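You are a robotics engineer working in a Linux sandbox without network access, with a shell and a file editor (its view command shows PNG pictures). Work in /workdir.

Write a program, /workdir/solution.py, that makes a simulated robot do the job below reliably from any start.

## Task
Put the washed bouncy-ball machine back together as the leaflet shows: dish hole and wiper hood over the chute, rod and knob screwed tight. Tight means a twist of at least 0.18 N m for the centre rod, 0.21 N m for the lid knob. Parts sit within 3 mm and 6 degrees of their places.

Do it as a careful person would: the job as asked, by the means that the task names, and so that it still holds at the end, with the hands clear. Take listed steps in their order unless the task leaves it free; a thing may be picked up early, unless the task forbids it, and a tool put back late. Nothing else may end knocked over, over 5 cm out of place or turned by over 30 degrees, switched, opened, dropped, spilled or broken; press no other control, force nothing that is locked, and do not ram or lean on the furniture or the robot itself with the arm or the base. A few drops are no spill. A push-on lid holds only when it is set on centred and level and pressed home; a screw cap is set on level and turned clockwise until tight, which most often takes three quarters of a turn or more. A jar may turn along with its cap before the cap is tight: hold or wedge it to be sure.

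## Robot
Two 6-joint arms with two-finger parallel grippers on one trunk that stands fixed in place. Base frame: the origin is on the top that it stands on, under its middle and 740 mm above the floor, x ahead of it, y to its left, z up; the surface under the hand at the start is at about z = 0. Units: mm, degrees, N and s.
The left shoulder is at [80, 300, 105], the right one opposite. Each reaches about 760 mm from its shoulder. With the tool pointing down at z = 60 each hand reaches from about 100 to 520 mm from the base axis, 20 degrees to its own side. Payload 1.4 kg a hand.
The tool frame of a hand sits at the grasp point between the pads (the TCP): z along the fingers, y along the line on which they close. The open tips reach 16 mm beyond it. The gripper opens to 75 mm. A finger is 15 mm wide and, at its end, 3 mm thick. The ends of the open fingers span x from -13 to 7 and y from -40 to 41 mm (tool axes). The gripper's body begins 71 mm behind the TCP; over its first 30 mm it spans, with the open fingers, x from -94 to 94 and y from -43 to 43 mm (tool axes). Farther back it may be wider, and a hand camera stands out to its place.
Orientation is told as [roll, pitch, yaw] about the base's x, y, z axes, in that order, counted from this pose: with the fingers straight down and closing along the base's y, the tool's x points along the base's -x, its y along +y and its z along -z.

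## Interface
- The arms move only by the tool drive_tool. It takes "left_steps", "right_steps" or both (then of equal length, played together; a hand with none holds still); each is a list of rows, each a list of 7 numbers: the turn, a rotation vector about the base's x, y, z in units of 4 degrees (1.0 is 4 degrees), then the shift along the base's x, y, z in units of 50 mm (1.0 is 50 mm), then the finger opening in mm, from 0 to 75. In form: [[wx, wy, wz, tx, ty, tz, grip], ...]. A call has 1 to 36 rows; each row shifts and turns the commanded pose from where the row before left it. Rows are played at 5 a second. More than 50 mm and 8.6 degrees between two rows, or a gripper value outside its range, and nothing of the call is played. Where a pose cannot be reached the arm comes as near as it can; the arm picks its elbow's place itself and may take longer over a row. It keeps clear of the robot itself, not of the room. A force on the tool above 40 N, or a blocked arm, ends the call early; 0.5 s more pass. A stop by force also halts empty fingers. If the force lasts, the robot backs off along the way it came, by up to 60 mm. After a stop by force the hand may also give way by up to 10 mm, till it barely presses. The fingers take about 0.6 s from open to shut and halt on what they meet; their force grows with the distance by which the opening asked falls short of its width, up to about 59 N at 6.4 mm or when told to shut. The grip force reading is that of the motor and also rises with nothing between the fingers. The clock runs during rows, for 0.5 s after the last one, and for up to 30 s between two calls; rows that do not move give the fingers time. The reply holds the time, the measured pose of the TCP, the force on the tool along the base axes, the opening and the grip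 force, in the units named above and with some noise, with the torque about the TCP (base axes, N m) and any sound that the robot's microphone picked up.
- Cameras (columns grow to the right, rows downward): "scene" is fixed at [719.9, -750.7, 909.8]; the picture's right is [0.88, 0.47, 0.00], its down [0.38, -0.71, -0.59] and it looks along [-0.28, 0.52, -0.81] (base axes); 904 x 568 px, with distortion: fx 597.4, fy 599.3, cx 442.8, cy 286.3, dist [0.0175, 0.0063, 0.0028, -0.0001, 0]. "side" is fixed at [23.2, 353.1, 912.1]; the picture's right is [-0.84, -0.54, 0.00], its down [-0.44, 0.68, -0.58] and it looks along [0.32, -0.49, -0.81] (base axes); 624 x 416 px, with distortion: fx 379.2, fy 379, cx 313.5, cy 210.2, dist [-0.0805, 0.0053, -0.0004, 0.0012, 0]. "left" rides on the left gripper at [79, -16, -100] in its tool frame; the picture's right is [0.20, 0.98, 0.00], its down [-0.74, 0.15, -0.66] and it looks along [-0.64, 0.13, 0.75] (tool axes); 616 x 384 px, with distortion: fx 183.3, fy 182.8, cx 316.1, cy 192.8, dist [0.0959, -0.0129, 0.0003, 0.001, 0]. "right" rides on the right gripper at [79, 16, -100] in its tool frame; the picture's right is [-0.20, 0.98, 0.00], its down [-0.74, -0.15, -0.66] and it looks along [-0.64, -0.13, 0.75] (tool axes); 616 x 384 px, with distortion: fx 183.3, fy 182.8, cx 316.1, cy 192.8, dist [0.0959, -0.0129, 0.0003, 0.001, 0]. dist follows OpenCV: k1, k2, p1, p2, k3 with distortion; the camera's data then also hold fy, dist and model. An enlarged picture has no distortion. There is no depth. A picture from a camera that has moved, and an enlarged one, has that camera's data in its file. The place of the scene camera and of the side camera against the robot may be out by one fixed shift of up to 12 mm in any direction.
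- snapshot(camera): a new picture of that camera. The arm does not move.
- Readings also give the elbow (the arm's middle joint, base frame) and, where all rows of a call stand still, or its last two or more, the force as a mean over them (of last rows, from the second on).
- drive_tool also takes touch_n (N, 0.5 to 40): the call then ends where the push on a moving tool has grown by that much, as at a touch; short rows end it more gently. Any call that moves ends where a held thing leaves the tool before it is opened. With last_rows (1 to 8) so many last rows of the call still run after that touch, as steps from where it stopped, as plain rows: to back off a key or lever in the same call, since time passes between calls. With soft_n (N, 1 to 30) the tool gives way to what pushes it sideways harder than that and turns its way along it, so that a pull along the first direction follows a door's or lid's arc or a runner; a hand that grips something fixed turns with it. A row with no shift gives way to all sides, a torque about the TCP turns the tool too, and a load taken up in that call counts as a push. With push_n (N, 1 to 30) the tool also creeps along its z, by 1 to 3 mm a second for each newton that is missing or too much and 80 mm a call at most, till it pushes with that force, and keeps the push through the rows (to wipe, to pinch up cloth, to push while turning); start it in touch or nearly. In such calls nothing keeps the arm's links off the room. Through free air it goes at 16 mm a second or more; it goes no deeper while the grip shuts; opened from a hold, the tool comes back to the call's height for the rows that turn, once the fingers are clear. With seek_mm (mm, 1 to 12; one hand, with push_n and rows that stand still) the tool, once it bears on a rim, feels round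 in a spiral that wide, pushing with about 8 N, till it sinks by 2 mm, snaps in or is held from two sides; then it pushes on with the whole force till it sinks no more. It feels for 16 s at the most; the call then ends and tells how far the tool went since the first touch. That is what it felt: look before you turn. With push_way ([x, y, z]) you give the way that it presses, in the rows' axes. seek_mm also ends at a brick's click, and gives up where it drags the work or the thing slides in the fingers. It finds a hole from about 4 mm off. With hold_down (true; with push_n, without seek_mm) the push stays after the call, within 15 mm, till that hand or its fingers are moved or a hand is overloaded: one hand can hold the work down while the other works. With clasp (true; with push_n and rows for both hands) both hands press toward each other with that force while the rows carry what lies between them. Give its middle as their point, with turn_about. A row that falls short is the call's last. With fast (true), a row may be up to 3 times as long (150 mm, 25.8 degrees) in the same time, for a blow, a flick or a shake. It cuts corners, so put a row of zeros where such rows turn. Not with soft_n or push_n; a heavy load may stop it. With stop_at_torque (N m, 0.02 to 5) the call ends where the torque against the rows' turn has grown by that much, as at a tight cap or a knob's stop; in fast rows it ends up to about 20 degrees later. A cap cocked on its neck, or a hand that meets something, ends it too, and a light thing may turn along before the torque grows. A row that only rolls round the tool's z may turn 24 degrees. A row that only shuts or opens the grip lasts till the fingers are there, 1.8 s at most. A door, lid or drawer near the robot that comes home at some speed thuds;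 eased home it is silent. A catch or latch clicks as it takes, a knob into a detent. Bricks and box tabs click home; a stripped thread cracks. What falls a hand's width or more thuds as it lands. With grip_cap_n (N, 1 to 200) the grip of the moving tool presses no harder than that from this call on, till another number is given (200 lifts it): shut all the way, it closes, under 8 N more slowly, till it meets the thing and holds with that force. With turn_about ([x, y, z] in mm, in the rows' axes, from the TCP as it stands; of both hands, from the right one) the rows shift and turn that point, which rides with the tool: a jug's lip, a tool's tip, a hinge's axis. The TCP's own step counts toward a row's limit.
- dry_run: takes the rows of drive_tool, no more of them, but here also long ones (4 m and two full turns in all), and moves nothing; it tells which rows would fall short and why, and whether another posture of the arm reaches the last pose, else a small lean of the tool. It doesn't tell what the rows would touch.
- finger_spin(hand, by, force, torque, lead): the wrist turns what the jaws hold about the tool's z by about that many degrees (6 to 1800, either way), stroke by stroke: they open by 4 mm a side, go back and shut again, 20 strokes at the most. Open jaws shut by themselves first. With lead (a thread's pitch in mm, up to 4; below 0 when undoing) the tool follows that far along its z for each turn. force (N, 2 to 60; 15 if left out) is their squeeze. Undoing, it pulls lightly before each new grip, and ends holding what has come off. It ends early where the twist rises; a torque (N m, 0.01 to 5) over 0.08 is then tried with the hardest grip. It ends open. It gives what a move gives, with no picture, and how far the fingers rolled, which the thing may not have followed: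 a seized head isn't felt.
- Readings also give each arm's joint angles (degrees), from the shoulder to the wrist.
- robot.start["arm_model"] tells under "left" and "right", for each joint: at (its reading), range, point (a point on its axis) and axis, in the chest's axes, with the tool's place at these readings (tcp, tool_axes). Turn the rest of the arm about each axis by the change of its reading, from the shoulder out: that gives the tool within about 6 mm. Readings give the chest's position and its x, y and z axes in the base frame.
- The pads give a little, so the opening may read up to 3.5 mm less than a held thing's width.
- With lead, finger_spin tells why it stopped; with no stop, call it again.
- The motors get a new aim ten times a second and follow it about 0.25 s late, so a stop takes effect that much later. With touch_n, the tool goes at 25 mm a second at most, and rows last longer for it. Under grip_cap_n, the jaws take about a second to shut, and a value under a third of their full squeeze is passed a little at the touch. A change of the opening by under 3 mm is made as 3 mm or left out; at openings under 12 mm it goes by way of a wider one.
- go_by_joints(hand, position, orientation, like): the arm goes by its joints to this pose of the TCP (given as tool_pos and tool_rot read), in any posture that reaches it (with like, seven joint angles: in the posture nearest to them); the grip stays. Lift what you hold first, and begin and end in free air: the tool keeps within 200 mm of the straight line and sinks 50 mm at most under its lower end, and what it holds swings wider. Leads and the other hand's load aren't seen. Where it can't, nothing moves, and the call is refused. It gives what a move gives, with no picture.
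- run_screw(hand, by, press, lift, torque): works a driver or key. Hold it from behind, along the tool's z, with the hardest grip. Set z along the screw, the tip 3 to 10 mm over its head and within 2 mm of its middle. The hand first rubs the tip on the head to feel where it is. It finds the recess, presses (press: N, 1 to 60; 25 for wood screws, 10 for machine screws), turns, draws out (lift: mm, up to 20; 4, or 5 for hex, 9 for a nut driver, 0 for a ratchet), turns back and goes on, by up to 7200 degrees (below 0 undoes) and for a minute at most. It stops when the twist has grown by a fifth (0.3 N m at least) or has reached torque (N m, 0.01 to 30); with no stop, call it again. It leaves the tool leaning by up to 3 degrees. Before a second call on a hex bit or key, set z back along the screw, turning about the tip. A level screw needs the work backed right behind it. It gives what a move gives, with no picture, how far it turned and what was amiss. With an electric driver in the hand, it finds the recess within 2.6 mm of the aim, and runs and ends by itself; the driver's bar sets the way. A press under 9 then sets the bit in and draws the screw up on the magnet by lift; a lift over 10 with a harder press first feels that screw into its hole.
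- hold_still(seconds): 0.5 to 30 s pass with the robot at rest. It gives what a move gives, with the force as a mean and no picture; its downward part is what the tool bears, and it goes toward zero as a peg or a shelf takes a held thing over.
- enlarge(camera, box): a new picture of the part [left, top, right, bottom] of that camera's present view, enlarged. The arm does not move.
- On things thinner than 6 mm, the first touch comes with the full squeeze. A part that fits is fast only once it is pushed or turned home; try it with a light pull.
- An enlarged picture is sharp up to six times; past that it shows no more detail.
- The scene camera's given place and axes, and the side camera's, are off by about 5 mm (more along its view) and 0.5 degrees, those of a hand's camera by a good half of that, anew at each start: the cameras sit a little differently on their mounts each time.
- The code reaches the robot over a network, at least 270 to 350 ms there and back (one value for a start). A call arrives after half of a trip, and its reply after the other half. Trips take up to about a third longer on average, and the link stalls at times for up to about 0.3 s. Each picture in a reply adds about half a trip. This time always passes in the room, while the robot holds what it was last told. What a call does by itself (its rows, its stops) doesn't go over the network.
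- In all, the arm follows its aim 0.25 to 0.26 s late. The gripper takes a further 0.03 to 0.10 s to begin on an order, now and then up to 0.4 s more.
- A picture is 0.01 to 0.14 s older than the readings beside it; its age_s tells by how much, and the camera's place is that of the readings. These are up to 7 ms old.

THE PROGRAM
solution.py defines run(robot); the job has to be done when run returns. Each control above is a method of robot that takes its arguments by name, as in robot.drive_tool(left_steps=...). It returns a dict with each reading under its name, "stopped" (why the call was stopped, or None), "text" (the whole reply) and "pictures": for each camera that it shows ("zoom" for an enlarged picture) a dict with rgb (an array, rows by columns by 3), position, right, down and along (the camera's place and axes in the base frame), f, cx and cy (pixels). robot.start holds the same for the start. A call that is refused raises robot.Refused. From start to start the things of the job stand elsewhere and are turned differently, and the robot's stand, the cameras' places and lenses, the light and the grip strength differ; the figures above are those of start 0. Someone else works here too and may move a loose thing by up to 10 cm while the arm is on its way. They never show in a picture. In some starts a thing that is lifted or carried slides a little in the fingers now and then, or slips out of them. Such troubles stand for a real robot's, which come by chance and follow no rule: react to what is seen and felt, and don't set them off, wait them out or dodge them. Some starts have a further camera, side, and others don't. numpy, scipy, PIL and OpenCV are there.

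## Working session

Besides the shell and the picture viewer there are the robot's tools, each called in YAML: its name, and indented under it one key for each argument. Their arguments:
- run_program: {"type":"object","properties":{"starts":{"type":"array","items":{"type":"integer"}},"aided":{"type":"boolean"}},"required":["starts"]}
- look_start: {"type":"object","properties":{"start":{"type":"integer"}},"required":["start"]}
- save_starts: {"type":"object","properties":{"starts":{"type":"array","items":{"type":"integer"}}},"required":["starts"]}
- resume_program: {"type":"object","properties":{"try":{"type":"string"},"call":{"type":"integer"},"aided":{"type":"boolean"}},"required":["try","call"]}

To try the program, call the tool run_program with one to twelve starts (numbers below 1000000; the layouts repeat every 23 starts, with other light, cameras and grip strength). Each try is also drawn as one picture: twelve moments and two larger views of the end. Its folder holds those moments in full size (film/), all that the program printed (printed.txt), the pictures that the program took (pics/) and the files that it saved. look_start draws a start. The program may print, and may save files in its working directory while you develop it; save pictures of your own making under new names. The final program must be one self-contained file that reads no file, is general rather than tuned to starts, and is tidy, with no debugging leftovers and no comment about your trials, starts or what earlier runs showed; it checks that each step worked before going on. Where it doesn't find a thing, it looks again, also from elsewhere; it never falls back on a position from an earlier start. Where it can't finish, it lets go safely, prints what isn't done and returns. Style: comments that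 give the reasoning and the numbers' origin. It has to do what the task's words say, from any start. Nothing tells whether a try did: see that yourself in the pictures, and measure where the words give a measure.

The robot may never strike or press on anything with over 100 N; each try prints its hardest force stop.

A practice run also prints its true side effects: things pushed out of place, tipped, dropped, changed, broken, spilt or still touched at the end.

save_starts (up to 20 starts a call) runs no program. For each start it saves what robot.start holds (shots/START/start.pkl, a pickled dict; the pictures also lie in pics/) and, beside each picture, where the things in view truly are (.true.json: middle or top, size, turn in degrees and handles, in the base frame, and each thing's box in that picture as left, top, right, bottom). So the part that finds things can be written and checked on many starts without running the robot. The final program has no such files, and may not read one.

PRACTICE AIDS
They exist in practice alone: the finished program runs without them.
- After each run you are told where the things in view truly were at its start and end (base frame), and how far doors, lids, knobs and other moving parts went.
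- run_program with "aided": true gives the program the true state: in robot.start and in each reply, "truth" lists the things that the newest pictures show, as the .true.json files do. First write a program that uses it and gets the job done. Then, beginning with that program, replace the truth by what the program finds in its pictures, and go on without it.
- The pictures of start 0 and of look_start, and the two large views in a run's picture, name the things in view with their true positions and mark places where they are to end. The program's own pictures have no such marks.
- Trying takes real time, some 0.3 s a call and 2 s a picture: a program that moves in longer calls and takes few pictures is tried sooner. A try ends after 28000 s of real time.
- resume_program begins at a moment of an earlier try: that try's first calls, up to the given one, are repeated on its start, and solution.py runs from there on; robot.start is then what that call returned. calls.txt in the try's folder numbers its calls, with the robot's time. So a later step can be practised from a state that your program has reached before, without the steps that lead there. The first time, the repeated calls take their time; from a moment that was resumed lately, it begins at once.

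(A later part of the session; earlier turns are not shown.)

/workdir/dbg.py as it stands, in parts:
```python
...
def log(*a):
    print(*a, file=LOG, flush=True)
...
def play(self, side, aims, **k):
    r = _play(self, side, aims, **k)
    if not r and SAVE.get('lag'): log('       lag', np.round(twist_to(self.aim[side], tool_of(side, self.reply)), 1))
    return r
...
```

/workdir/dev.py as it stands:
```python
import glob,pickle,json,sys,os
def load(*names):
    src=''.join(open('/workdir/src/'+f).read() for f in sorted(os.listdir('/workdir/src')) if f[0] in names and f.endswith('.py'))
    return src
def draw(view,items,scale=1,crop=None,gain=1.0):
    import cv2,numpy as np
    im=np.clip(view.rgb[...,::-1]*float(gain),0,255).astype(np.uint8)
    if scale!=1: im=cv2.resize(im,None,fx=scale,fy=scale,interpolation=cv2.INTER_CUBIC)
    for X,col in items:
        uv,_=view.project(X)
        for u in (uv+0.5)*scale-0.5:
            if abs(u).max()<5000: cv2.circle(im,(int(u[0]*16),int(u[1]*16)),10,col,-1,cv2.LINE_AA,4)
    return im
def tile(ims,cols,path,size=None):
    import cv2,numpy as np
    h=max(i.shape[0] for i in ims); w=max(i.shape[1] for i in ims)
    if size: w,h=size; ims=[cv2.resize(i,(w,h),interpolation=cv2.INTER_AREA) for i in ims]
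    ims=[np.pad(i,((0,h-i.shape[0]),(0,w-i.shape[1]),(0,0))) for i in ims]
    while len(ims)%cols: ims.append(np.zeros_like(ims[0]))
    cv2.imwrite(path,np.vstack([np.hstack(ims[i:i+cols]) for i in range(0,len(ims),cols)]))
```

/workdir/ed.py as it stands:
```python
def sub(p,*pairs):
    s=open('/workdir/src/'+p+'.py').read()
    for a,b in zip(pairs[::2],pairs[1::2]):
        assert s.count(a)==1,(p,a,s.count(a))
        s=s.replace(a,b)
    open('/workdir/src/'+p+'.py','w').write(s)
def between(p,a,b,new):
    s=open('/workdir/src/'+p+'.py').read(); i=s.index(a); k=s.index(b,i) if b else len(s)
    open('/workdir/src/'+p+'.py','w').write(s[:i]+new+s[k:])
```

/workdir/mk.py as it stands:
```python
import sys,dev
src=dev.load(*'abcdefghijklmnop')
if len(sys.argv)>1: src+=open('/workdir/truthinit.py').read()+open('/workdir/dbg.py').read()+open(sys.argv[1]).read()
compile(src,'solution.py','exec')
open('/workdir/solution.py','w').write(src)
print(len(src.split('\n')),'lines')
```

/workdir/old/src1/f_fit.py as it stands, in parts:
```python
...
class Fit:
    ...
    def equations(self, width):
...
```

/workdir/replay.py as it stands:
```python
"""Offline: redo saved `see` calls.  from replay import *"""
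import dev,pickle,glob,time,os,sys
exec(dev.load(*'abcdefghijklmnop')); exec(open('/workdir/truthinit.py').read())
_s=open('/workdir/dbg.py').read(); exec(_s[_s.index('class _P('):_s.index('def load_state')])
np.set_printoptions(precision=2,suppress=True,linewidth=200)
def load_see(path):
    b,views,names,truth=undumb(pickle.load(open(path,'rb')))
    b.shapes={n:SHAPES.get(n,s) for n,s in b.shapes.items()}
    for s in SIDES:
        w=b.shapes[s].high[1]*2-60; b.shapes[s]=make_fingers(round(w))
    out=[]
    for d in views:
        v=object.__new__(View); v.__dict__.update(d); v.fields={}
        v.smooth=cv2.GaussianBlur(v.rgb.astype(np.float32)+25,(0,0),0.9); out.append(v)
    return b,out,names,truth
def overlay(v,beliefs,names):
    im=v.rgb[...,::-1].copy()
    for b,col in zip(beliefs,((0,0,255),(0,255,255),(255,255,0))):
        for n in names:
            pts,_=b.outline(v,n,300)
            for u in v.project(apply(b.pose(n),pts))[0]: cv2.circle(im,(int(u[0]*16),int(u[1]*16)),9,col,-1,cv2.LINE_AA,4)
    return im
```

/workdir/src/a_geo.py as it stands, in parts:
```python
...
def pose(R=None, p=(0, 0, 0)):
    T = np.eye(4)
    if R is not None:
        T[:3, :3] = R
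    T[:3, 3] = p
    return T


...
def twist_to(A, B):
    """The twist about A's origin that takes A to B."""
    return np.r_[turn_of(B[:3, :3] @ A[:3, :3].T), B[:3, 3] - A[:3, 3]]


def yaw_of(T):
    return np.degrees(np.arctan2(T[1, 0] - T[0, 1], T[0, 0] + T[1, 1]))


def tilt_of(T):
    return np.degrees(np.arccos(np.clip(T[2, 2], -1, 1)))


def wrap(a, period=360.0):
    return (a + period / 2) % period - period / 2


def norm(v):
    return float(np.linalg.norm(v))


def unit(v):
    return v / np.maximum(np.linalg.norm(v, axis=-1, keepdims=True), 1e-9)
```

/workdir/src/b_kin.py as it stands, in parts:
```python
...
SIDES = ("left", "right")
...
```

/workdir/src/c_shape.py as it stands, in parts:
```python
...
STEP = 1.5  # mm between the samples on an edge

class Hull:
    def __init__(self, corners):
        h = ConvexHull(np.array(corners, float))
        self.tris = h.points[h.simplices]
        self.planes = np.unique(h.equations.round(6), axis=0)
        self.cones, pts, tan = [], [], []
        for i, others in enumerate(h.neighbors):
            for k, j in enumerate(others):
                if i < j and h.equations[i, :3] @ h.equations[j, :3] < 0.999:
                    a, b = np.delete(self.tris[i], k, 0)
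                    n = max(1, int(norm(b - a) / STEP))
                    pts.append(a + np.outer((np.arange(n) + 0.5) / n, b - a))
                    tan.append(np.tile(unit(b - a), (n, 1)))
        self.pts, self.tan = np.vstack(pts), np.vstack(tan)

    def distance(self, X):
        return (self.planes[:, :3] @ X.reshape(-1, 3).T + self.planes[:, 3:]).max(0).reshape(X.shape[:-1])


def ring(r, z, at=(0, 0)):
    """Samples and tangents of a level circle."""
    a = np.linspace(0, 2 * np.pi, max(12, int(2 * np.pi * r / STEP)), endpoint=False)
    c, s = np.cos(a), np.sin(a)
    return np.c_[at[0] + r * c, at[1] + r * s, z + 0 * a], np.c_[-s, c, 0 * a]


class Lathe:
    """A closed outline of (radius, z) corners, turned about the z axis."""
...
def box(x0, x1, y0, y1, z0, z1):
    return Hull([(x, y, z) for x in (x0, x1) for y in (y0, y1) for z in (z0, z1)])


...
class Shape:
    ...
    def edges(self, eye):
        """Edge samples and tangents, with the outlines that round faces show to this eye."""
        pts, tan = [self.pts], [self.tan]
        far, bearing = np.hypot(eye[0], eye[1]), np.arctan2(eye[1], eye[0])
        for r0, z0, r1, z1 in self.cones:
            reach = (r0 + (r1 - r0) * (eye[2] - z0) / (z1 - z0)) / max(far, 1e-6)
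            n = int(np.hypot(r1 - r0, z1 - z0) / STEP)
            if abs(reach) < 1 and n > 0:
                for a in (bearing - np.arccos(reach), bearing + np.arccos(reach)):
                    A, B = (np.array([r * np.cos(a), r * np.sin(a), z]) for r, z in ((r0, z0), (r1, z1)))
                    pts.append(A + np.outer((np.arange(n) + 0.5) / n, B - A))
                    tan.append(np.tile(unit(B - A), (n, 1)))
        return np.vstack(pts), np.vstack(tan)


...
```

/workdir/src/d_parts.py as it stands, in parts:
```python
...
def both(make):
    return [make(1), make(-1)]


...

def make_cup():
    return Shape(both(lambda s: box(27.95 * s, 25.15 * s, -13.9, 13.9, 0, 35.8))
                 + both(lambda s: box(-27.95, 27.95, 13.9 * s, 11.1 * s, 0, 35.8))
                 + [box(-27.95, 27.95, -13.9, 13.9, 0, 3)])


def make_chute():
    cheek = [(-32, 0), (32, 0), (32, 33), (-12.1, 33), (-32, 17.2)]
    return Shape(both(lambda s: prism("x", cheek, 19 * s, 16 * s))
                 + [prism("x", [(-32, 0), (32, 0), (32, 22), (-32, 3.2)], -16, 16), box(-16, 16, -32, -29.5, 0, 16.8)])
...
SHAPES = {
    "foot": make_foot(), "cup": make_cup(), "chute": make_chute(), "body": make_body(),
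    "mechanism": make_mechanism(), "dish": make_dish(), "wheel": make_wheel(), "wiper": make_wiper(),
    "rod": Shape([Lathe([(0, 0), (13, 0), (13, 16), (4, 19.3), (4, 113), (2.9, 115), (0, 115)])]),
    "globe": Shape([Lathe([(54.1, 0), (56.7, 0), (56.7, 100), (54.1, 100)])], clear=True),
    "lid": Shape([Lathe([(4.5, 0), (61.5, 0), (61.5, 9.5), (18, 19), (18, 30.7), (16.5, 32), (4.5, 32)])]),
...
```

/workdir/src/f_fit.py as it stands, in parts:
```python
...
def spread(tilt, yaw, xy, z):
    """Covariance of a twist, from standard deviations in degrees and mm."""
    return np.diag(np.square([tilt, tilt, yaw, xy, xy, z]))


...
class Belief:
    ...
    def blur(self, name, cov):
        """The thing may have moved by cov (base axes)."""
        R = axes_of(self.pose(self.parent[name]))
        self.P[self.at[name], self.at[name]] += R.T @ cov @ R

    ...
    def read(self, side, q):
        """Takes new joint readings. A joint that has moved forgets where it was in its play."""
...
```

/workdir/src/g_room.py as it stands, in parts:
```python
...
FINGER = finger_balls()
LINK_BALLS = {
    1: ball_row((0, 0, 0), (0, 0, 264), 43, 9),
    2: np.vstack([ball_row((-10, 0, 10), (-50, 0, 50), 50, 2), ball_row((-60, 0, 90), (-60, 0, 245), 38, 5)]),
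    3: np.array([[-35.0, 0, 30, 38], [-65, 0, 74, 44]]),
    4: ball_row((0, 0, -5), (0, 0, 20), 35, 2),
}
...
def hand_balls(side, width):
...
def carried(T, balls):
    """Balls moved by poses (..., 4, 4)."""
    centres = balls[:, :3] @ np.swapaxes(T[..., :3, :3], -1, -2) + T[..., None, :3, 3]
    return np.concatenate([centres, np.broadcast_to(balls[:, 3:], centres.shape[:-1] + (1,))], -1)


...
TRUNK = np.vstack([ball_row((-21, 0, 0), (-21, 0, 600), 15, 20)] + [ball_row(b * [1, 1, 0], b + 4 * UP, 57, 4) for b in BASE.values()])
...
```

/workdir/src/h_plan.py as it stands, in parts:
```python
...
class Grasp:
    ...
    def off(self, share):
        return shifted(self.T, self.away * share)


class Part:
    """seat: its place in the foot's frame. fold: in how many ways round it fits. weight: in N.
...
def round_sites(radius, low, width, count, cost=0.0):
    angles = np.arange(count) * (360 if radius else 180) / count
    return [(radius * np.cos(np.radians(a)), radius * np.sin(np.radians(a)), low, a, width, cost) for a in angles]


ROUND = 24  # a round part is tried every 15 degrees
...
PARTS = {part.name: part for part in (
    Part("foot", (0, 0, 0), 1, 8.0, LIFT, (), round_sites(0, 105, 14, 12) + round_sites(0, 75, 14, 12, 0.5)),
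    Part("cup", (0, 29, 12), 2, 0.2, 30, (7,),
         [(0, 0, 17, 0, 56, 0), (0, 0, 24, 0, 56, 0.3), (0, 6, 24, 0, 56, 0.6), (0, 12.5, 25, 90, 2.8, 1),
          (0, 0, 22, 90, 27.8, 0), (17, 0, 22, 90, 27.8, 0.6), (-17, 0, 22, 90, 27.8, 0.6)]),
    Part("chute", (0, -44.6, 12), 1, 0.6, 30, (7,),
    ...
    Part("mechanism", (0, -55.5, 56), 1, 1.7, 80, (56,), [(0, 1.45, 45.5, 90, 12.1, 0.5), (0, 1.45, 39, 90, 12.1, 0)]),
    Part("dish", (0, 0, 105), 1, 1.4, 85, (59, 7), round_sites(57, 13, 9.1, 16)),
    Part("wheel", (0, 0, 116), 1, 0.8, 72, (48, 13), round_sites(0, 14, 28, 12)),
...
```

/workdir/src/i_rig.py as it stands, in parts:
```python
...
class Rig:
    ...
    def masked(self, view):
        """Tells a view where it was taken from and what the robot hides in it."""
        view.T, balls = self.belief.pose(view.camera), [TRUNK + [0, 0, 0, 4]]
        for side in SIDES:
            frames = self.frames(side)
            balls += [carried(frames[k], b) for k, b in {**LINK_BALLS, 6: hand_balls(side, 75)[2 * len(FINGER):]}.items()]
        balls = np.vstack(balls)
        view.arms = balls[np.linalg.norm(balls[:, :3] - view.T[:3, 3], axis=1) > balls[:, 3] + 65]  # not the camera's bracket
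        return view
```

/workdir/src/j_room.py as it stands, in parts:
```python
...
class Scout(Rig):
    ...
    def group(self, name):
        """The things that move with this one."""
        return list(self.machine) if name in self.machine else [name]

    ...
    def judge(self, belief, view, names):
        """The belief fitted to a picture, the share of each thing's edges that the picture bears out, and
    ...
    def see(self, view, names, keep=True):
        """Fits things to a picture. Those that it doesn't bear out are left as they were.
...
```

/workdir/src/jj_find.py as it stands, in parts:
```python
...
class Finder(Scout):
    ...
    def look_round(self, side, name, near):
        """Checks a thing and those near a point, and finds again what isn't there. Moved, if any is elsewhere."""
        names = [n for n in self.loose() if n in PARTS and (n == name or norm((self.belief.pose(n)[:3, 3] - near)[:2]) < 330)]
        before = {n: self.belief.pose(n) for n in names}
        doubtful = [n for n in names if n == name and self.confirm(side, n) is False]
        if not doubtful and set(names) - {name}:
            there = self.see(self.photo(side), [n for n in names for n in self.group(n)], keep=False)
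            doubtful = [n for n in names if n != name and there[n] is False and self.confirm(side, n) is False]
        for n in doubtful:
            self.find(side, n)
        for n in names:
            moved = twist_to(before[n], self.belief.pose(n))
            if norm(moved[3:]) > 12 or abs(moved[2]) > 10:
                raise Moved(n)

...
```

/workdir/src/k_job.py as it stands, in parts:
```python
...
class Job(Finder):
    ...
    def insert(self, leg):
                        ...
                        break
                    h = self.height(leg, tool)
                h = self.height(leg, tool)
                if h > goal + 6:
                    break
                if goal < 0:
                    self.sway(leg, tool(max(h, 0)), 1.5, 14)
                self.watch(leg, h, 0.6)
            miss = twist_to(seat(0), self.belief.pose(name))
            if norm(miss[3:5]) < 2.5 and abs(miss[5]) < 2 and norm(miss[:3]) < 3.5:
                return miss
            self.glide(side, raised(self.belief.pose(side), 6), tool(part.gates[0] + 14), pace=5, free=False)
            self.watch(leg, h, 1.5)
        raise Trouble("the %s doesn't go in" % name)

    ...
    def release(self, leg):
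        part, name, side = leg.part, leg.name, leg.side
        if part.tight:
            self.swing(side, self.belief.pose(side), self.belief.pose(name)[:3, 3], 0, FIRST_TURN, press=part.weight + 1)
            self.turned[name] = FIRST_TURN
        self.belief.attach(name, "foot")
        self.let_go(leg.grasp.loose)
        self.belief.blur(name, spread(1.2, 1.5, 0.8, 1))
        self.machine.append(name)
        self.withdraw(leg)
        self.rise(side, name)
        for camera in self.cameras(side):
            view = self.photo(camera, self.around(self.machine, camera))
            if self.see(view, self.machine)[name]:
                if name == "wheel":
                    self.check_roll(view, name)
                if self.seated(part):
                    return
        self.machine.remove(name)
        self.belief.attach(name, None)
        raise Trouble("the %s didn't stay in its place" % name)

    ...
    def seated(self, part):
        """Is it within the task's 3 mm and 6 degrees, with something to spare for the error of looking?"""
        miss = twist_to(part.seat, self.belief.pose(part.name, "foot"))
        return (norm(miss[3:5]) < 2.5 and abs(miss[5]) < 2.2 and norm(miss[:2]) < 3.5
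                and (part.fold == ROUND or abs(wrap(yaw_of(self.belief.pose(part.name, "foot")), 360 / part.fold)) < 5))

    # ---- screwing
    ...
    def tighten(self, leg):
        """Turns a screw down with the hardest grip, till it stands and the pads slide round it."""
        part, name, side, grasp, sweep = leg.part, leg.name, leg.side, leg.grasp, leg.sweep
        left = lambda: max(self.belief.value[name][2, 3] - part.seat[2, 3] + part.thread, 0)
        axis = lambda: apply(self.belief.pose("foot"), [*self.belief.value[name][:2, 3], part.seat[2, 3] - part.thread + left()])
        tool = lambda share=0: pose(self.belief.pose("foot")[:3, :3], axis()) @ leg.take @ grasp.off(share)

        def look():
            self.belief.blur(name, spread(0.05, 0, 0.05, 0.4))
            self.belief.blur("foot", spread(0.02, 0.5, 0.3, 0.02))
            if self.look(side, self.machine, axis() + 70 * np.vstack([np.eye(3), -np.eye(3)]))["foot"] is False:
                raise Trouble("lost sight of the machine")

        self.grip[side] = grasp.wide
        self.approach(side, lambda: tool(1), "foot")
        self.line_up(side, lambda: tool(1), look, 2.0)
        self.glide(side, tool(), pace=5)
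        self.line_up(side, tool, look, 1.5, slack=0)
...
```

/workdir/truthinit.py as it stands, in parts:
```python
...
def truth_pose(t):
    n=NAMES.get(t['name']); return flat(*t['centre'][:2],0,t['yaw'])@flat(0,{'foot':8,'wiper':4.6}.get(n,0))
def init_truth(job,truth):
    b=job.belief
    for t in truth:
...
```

View /workdir/view/a.png

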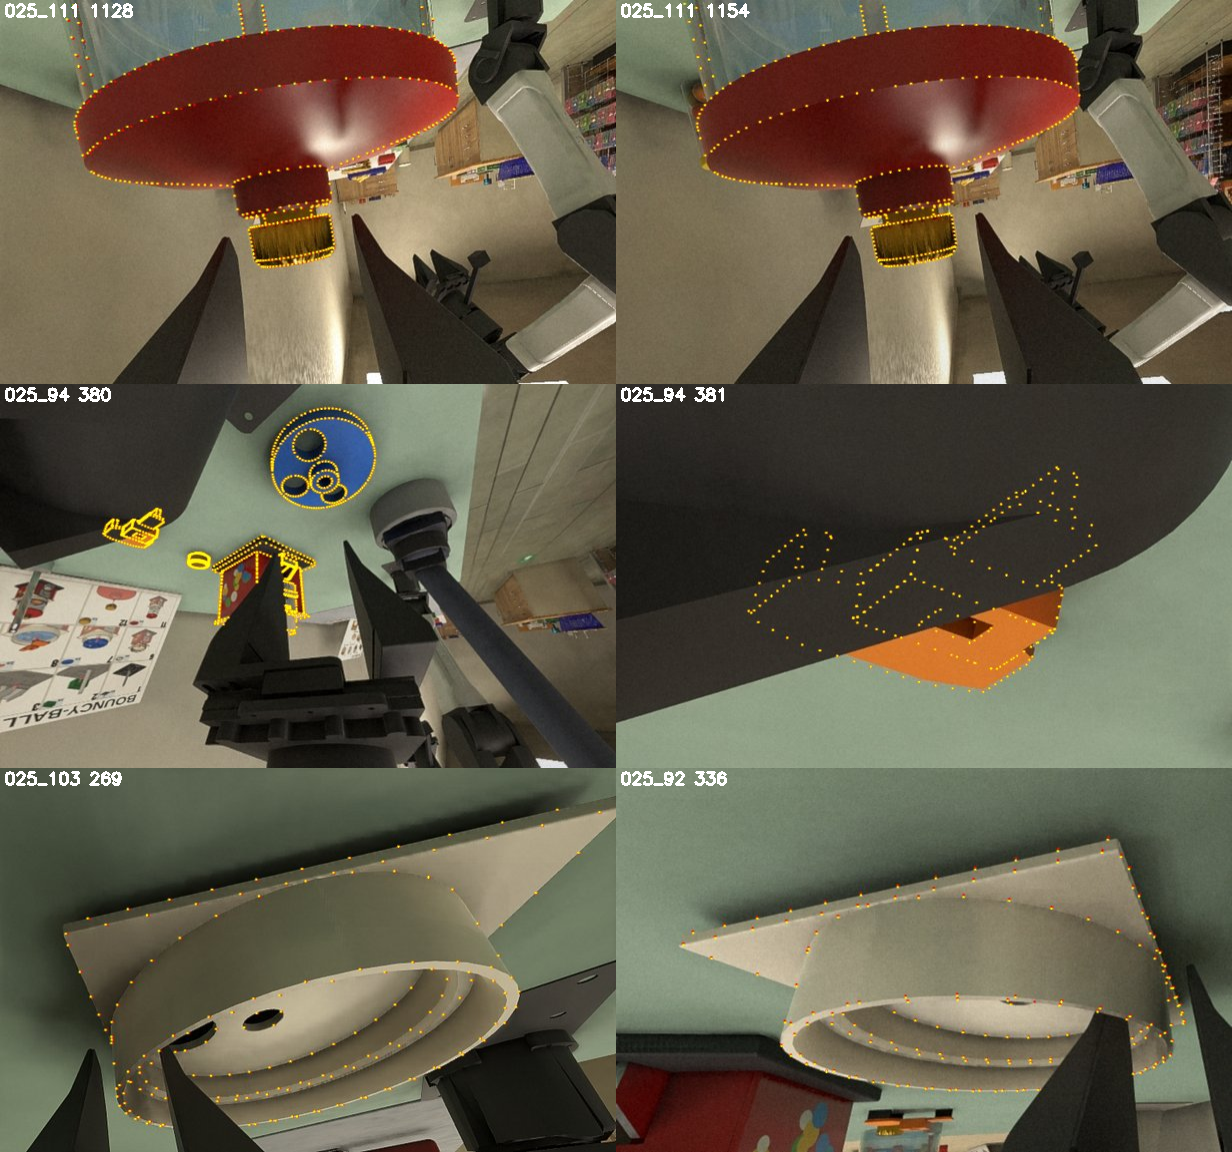

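```bash
cd /workdir; cp -r src /tmp/src_bak_ctx10; python3 - <<'E'
exec(open('ed.py').read())
sub('c_shape','''        self.cones, pts, tan = [], [], []
        for i, others in enumerate(h.neighbors):
            for k, j in enumerate(others):
                if i < j and h.equations[i, :3] @ h.equations[j, :3] < 0.999:
                    a, b = np.delete(self.tris[i], k, 0)
                    n = max(1, int(norm(b - a) / STEP))
                    pts.append(a + np.outer((np.arange(n) + 0.5) / n, b - a))
                    tan.append(np.tile(unit(b - a), (n, 1)))
        self.pts, self.tan = np.vstack(pts), np.vstack(tan)
''','''        edges = [line(*np.delete(self.tris[i], k, 0)) for i, others in enumerate(h.neighbors) for k, j in enumerate(others)
                 if i < j and h.equations[i, :3] @ h.equations[j, :3] < 0.999]
        self.cones, (self.pts, self.tan) = [], map(np.vstack, zip(*edges))
''',
'''def ring(r, z, at=(0, 0)):
    """Samples and tangents of a level circle."""
    a = np.linspace(0, 2 * np.pi, max(12, int(2 * np.pi * r / STEP)), endpoint=False)
    c, s = np.cos(a), np.sin(a)
    return np.c_[at[0] + r * c, at[1] + r * s, z + 0 * a], np.c_[-s, c, 0 * a]


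''','',
'''class Hull:
''','''def line(a, b):
    """Samples and tangents of a straight edge."""
    d = np.subtract(b, a)
    n = max(1, int(norm(d) / STEP))
    return a + np.outer((np.arange(n) + 0.5) / n, d), np.tile(unit(d), (n, 1))


def ring(r, z, at=(0, 0)):
    """Samples and tangents of a level circle."""
    a = np.linspace(0, 2 * np.pi, max(12, int(2 * np.pi * r / STEP)), endpoint=False)
    c, s = np.cos(a), np.sin(a)
    return np.c_[at[0] + r * c, at[1] + r * s, z + 0 * a], np.c_[-s, c, 0 * a]


class Hull:
''',
'''        pts, tan = [self.pts], [self.tan]
''','''        edges = [(self.pts, self.tan)]
''',
'''            n = int(np.hypot(r1 - r0, z1 - z0) / STEP)
            if abs(reach) < 1 and n > 0:
                for a in (bearing - np.arccos(reach), bearing + np.arccos(reach)):
                    A, B = (np.array([r * np.cos(a), r * np.sin(a), z]) for r, z in ((r0, z0), (r1, z1)))
                    pts.append(A + np.outer((np.arange(n) + 0.5) / n, B - A))
                    tan.append(np.tile(unit(B - A), (n, 1)))
        return np.vstack(pts), np.vstack(tan)
''','''            if abs(reach) < 1 and np.hypot(r1 - r0, z1 - z0) > STEP:
                edges += [line(*[(r * np.cos(a), r * np.sin(a), z) for r, z in ((r0, z0), (r1, z1))])
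                          for a in (bearing - np.arccos(reach), bearing + np.arccos(reach))]
        return map(np.vstack, zip(*edges))
''')
sub('d_parts','''def make_cup():
    return Shape(both(lambda s: box(27.95 * s, 25.15 * s, -13.9, 13.9, 0, 35.8))
                 + both(lambda s: box(-27.95, 27.95, 13.9 * s, 11.1 * s, 0, 35.8))
                 + [box(-27.95, 27.95, -13.9, 13.9, 0, 3)])
''','''def make_cup():
    # Its walls meet in seams, which would pass for the outline of a cup that is farther off.
    x, y = 27.95, 13.9
    seams = [line(*ends) for s in (1, -1) for ends in (
        [(-x, s * y, 3), (x, s * y, 3)], [(s * x, -y, 3), (s * x, y, 3)],
        [(25.15, s * y, 3), (25.15, s * y, 35.8)], [(-25.15, s * y, 3), (-25.15, s * y, 35.8)])]
    return Shape(both(lambda s: box(x * s, 25.15 * s, -y, y, 0, 35.8)) + both(lambda s: box(-x, x, y * s, 11.1 * s, 0, 35.8))
                 + [box(-x, x, -y, y, 0, 3)], seams)
''',
'[(0, 0), (13, 0), (13, 16), (4, 19.3), (4, 113), (2.9, 115), (0, 115)]','[(0, 0), (12.87, 0), (12.87, 16), (3.97, 19.3), (3.97, 113), (2.9, 115), (0, 115)]',
'[(54.1, 0), (56.7, 0), (56.7, 100), (54.1, 100)]','[(54.3, 0), (56.9, 0), (56.9, 100), (54.3, 100)]')
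sub('h_plan','''round_sites(57, 13, 9.1, 16)),''','''round_sites(57, 13, 9.1, 15)),''')
sub('i_rig','''        view.T, balls = self.belief.pose(view.camera), [TRUNK + [0, 0, 0, 4]]
        for side in SIDES:
            frames = self.frames(side)
            balls += [carried(frames[k], b) for k, b in {**LINK_BALLS, 6: hand_balls(side, 75)[2 * len(FINGER):]}.items()]
        balls = np.vstack(balls)
        view.arms = balls[np.linalg.norm(balls[:, :3] - view.T[:3, 3], axis=1) > balls[:, 3] + 65]  # not the camera's bracket
        return view
''','''        view.T, balls = self.belief.pose(view.camera), [TRUNK + [0, 0, 0, 4]]
        for side in SIDES:
            frames = self.frames(side)
            hand = carried(frames[6], hand_balls(side, 75)[2 * len(FINGER):])
            balls += [carried(frames[k], b) for k, b in LINK_BALLS.items()]
            balls.append(hand[np.linalg.norm(hand[:, :3] - view.T[:3, 3], axis=1) > hand[:, 3] + 65])  # not the camera's bracket
        view.arms = np.vstack(balls)
        return view
''')
sub('jj_find','''or abs(moved[2]) > 10:''','''or abs(moved[2]) > 10 and PARTS[n].fold < ROUND:''')
sub('k_job','''            miss = twist_to(seat(0), self.belief.pose(name))
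            if norm(miss[3:5]) < 2.5 and abs(miss[5]) < 2 and norm(miss[:3]) < 3.5:
                return miss
''','''            if self.seated(part):
                return
''',
'''        """Is it within the task's 3 mm and 6 degrees, with something to spare for the error of looking?"""
        miss = twist_to(part.seat, self.belief.pose(part.name, "foot"))
        return (norm(miss[3:5]) < 2.5 and abs(miss[5]) < 2.2 and norm(miss[:2]) < 3.5
                and (part.fold == ROUND or abs(wrap(yaw_of(self.belief.pose(part.name, "foot")), 360 / part.fold)) < 5))
''','''        """Is it within the task's 3 mm and 6 degrees? Sideways the look is rough, but a part can only
        be down this far inside its guides, and they leave it less than 2 mm of play."""
        T = self.belief.pose(part.name, "foot")
        miss = (T - part.seat)[:3, 3]
        return (norm(miss[:2]) < 5 and abs(miss[2]) < 2.2 and tilt_of(T) < 3.5
                and (part.fold == ROUND or abs(wrap(yaw_of(T), 360 / part.fold)) < 4.5))
''',
'''        tool = lambda share=0: pose(self.belief.pose("foot")[:3, :3], axis()) @ leg.take @ grasp.off(share)

        def look():
            self.belief.blur(name, spread(0.05, 0, 0.05, 0.4))
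''','''        upright = self.belief.pose("foot")[:3, :3]
        tool = lambda share=0: pose(upright, axis()) @ leg.take @ grasp.off(share)

        def look():
            # The screw goes down, and it shakes the parts under it in their play.
            for shaken in self.machine[-3:]:
                self.belief.blur(shaken, spread(0.15, 0.3, 0.3, 0.4 if shaken == name else 0.1))
''')
E
grep -n "round_sites" src/h_plan.py; python3 - <<'E'
import numpy as np
a=np.arange(15)*24; print(a, 57*np.cos(np.radians(a))[[11,12]])
E
```

```text
56:def round_sites(radius, low, width, count, cost=0.0):
65:    Part("foot", (0, 0, 0), 1, 8.0, LIFT, (), round_sites(0, 105, 14, 12) + round_sites(0, 75, 14, 12, 0.5)),
76:    Part("dish", (0, 0, 105), 1, 1.4, 85, (59, 7), round_sites(57, 13, 9.1, 15)),
77:    Part("wheel", (0, 0, 116), 1, 0.8, 72, (48, 13), round_sites(0, 14, 28, 12)),
[  0  24  48  72  96 120 144 168 192 216 240 264 288 312 336] [-5.95812241 17.61396868]
```

```bash
cd /workdir; python3 - <<'E'
exec(open('ed.py').read())
sub('h_plan','''    Part("dish", (0, 0, 105), 1, 1.4, 85, (59, 7), round_sites(57, 13, 9.1, 15)),''',
'''    # At the dish's front a fingertip could dip into the hole.
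    Part("dish", (0, 0, 105), 1, 1.4, 85, (59, 7), [site for site in round_sites(57, 13, 9.1, 16) if site[3] != 270]),''')
sub('k_job','''            for shaken in self.machine[-3:]:
                self.belief.blur(shaken, spread(0.15, 0.3, 0.3, 0.4 if shaken == name else 0.1))
''','''            self.belief.blur(name, spread(0.05, 0, 0.05, 0.4))
            for under in self.machine[-3:-1]:
                self.belief.blur(under, spread(0.15, 0.3, 0.25, 0.1))
''')
E
cat > /tmp/t.py <<'E'
exec(open('replay.py').read())
import re,collections
class J(Scout):
    def __init__(s,b): s.belief=b; s.machine=['foot']+[n for n in b.shapes if b.parent[n]=='foot']
new=SHAPES['cup']; old=Shape(new.solids)
rng=np.random.default_rng(0); res=collections.defaultdict(list)
for d in sorted(glob.glob('runs/025_*')):
    L=open(d+'/log.txt').read()
    ms=[m for m in re.finditer(r' see #(\d+) (left|right) [\d.]+s cup ([\d.]+)/\d+; foot.*TRUE \[(.*?)\] yaw (\S+) tilt (\S+) \(#(\d+)\) BELIEF \[(.*?)\]',L)]
    for m in ms[:2]+ms[4:7:2]:
        n=int(m.group(1)); T=np.array(m.group(4).split(),float)
        for k,sh in (('old',old),('new',new)):
            SHAPES['cup']=sh
            b,vs,names,truth=load_see('%s/v/%04d.pkl'%(d,n)); b.blur('cup',spread(1,1,1.5,1.5)); j=J(b); j.see(vs[0],names)
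            e=j.belief.pose('cup','foot')[:3,3]-PARTS['cup'].seat[:3,3]-T
            res[k].append((norm(e),j.judge(j.belief,vs[0],names)[1].get('cup',0),int(d.split('start')[1]),n))
for k,v in res.items():
    v=np.array(v); print(k,len(v),'median',np.median(v[:,0]),'score',v[:,1].mean(),v[:,1].min(),'bad',v[v[:,0]>2.2][:,[0,2,3]].tolist())
E
time python3 - < /tmp/t.py
```

```text
old 32 median 0.8745887514956087 score 0.8707572159087383 0.7582139483554363 bad [[2.50079198558537, 106.0, 112.0], [4.662540867336158, 113.0, 61.0], [4.702780661621758, 113.0, 64.0], [5.582319642894841, 113.0, 75.0], [6.01177646499707, 113.0, 79.0], [2.5042732631205133, 93.0, 85.0], [6.125586684906548, 95.0, 103.0], [2.854545818635188, 99.0, 108.0]]
new 32 median 0.6902181410918578 score 0.8546177561200692 0.7626360584584982 bad [[3.0978347650335, 106.0, 112.0], [2.6494307578495118, 93.0, 85.0], [2.8411305538056375, 93.0, 95.0]]
real	0m46.491s
user	0m44.473s
sys	0m2.982s
```

```bash
cd /workdir
python3 mk.py prog_full.py; (time timeout 500 python3 mock.py 3) 2>&1 | tail -8 | cut -c1-200
```

```text
2428 lines

real	8m20.017s
user	9m25.611s
sys	1m3.062s
```

```bash
cd /workdir; cat mock.py | head -40; ls -t /tmp/*/log.txt log.txt 2>/dev/null | head -3
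```

```text
"""Crash test: python3 mock.py START  -- runs solution.py against a perfect blind robot."""
import sys,os,pickle,json,glob,numpy as np
os.makedirs('/tmp/mock',exist_ok=True); os.chdir('/tmp/mock')
G={'__name__':'solution'}; exec(compile(open('/workdir/solution.py').read(),'solution.py','exec'),G)
S=int(sys.argv[1])
class Robot:
    class Refused(Exception): pass
    def __init__(s):
        s.start=pickle.load(open(f'/workdir/shots/{S}/start.pkl','rb')); tr={}
        for f in glob.glob(f'/workdir/shots/{S}/pics/*.true.json'):
            for t in json.load(open(f))['things']: tr[t['name']]=t
        s.start['truth']=list(tr.values()); s.r={k:v for k,v in s.start.items() if k not in('pictures','truth')}; s.r.update(stopped=None,text='')
        s.T={x:G['tool_of'](x,s.r) for x in G['SIDES']}
        s.told={c:G['View'](c,p).told for c,p in s.start['pictures'].items()}
        s.m={x:G['inv'](s.T[x])@s.told[x] for x in G['SIDES']}
    def drive_tool(s,**k):
        for x in G['SIDES']:
            rows=k.get(x+'_steps')
            if not rows: continue
            assert len(rows)<=36
            for r in rows:
                d=np.array(r[:6])*[4,4,4,50,50,50]
                assert np.linalg.norm(d[:3])<8.6 and np.linalg.norm(d[3:])<50,d
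                s.T[x]=G['twisted'](s.T[x],d,s.T[x][:3,3]+k.get('turn_about',0))
            T=s.T[x].copy(); j=G['JOB'][0]
            if j.holds(x):
                P=T@j.belief.value[j.held.name]; S_=j.belief.pose('foot')@j.held.part.seat
                floor=S_[2,3] if np.linalg.norm((P-S_)[:2,3])<20 and j.held.name!='foot' else 0
                T[2,3]+=max(0,floor-P[2,3])
            s.r[x+'_wrist_torque']=[0,0,.5]
            s.r[x+'_tool_pos']=list(T[:3,3].round(1)); s.r[x+'_tool_rot']=list(G['Rotation'].from_matrix(s.T[x][:3,:3]@G['TOOL_DOWN']).as_euler('xyz',degrees=True).round(1))
            s.r[x+'_width']=rows[-1][6] or G['HELD'][0]; s.r['t']+=len(rows)/5+.8
        return dict(s.r)
    def hold_still(s,**k): return dict(s.r)
    def enlarge(s,camera,box):
        p=s.start['pictures'][camera]; T=s.T[camera]@s.m[camera] if camera in s.m else s.told[camera]
        h,w=p['rgb'].shape[:2]; z=w/(box[2]-box[0]); assert box[2]>box[0] and box[3]>box[1] and box[0]>=0 and box[2]<=w and box[3]<=h,box
        return {'pictures':{'zoom':dict(rgb=np.full((h,w,3),128,np.uint8),f=p['f']*z,cx=(p['cx']-box[0])*z,cy=(p['cy']-box[1])*z,position=T[:3,3],right=T[:3,0],down=T[:3,1],along=T[:3,2])},'text':''}
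G['HELD']=[0]; G['JOB']=[0]
_init=G['Job'].__init__
/tmp/mock/log.txt
```

```bash
cd /workdir; grep "== LEG\|TROUBLE\|Trace" /tmp/mock/log.txt | cut -c1-140 | tail -8; tail -2 /tmp/mock/log.txt | cut -c1-200
```

```text
!! TROUBLE in tighten: Trouble("the rod doesn't get tight")
== LEG #1895 rod right g 3 lean 52 low 5 w 26 cost 1.8 sweep 90 0s
!! TROUBLE in tighten: Trouble("the rod doesn't get tight")
== LEG #2601 rod right g 5 lean 68 low 5 w 26 cost 2.4 sweep 120 0s
!! TROUBLE in tighten: Trouble("the rod doesn't get tight")
== LEG #3510 rod left g 4 lean 60 low 5 w 26 cost 2.1 sweep 90 0s
!! TROUBLE in tighten: Trouble("the rod doesn't get tight")
== LEG #4216 rod left g 5 lean 68 low 5 w 26 cost 2.4 sweep 90 0s
  #4867 t11163 driv l n3  [np.float64(366.0), np.float64(95.8), np.float64(177.0)] F [0.1, -0.1, -0.6] M [0, 0, 0.5] w 44.0  
  #4868 t11171 driv l n32  [np.float64(357.7), np.float64(87.5), np.float64(177.0)] F [0.1, -0.1, -0.6] M [0, 0, 0.5] w 44.0  
```

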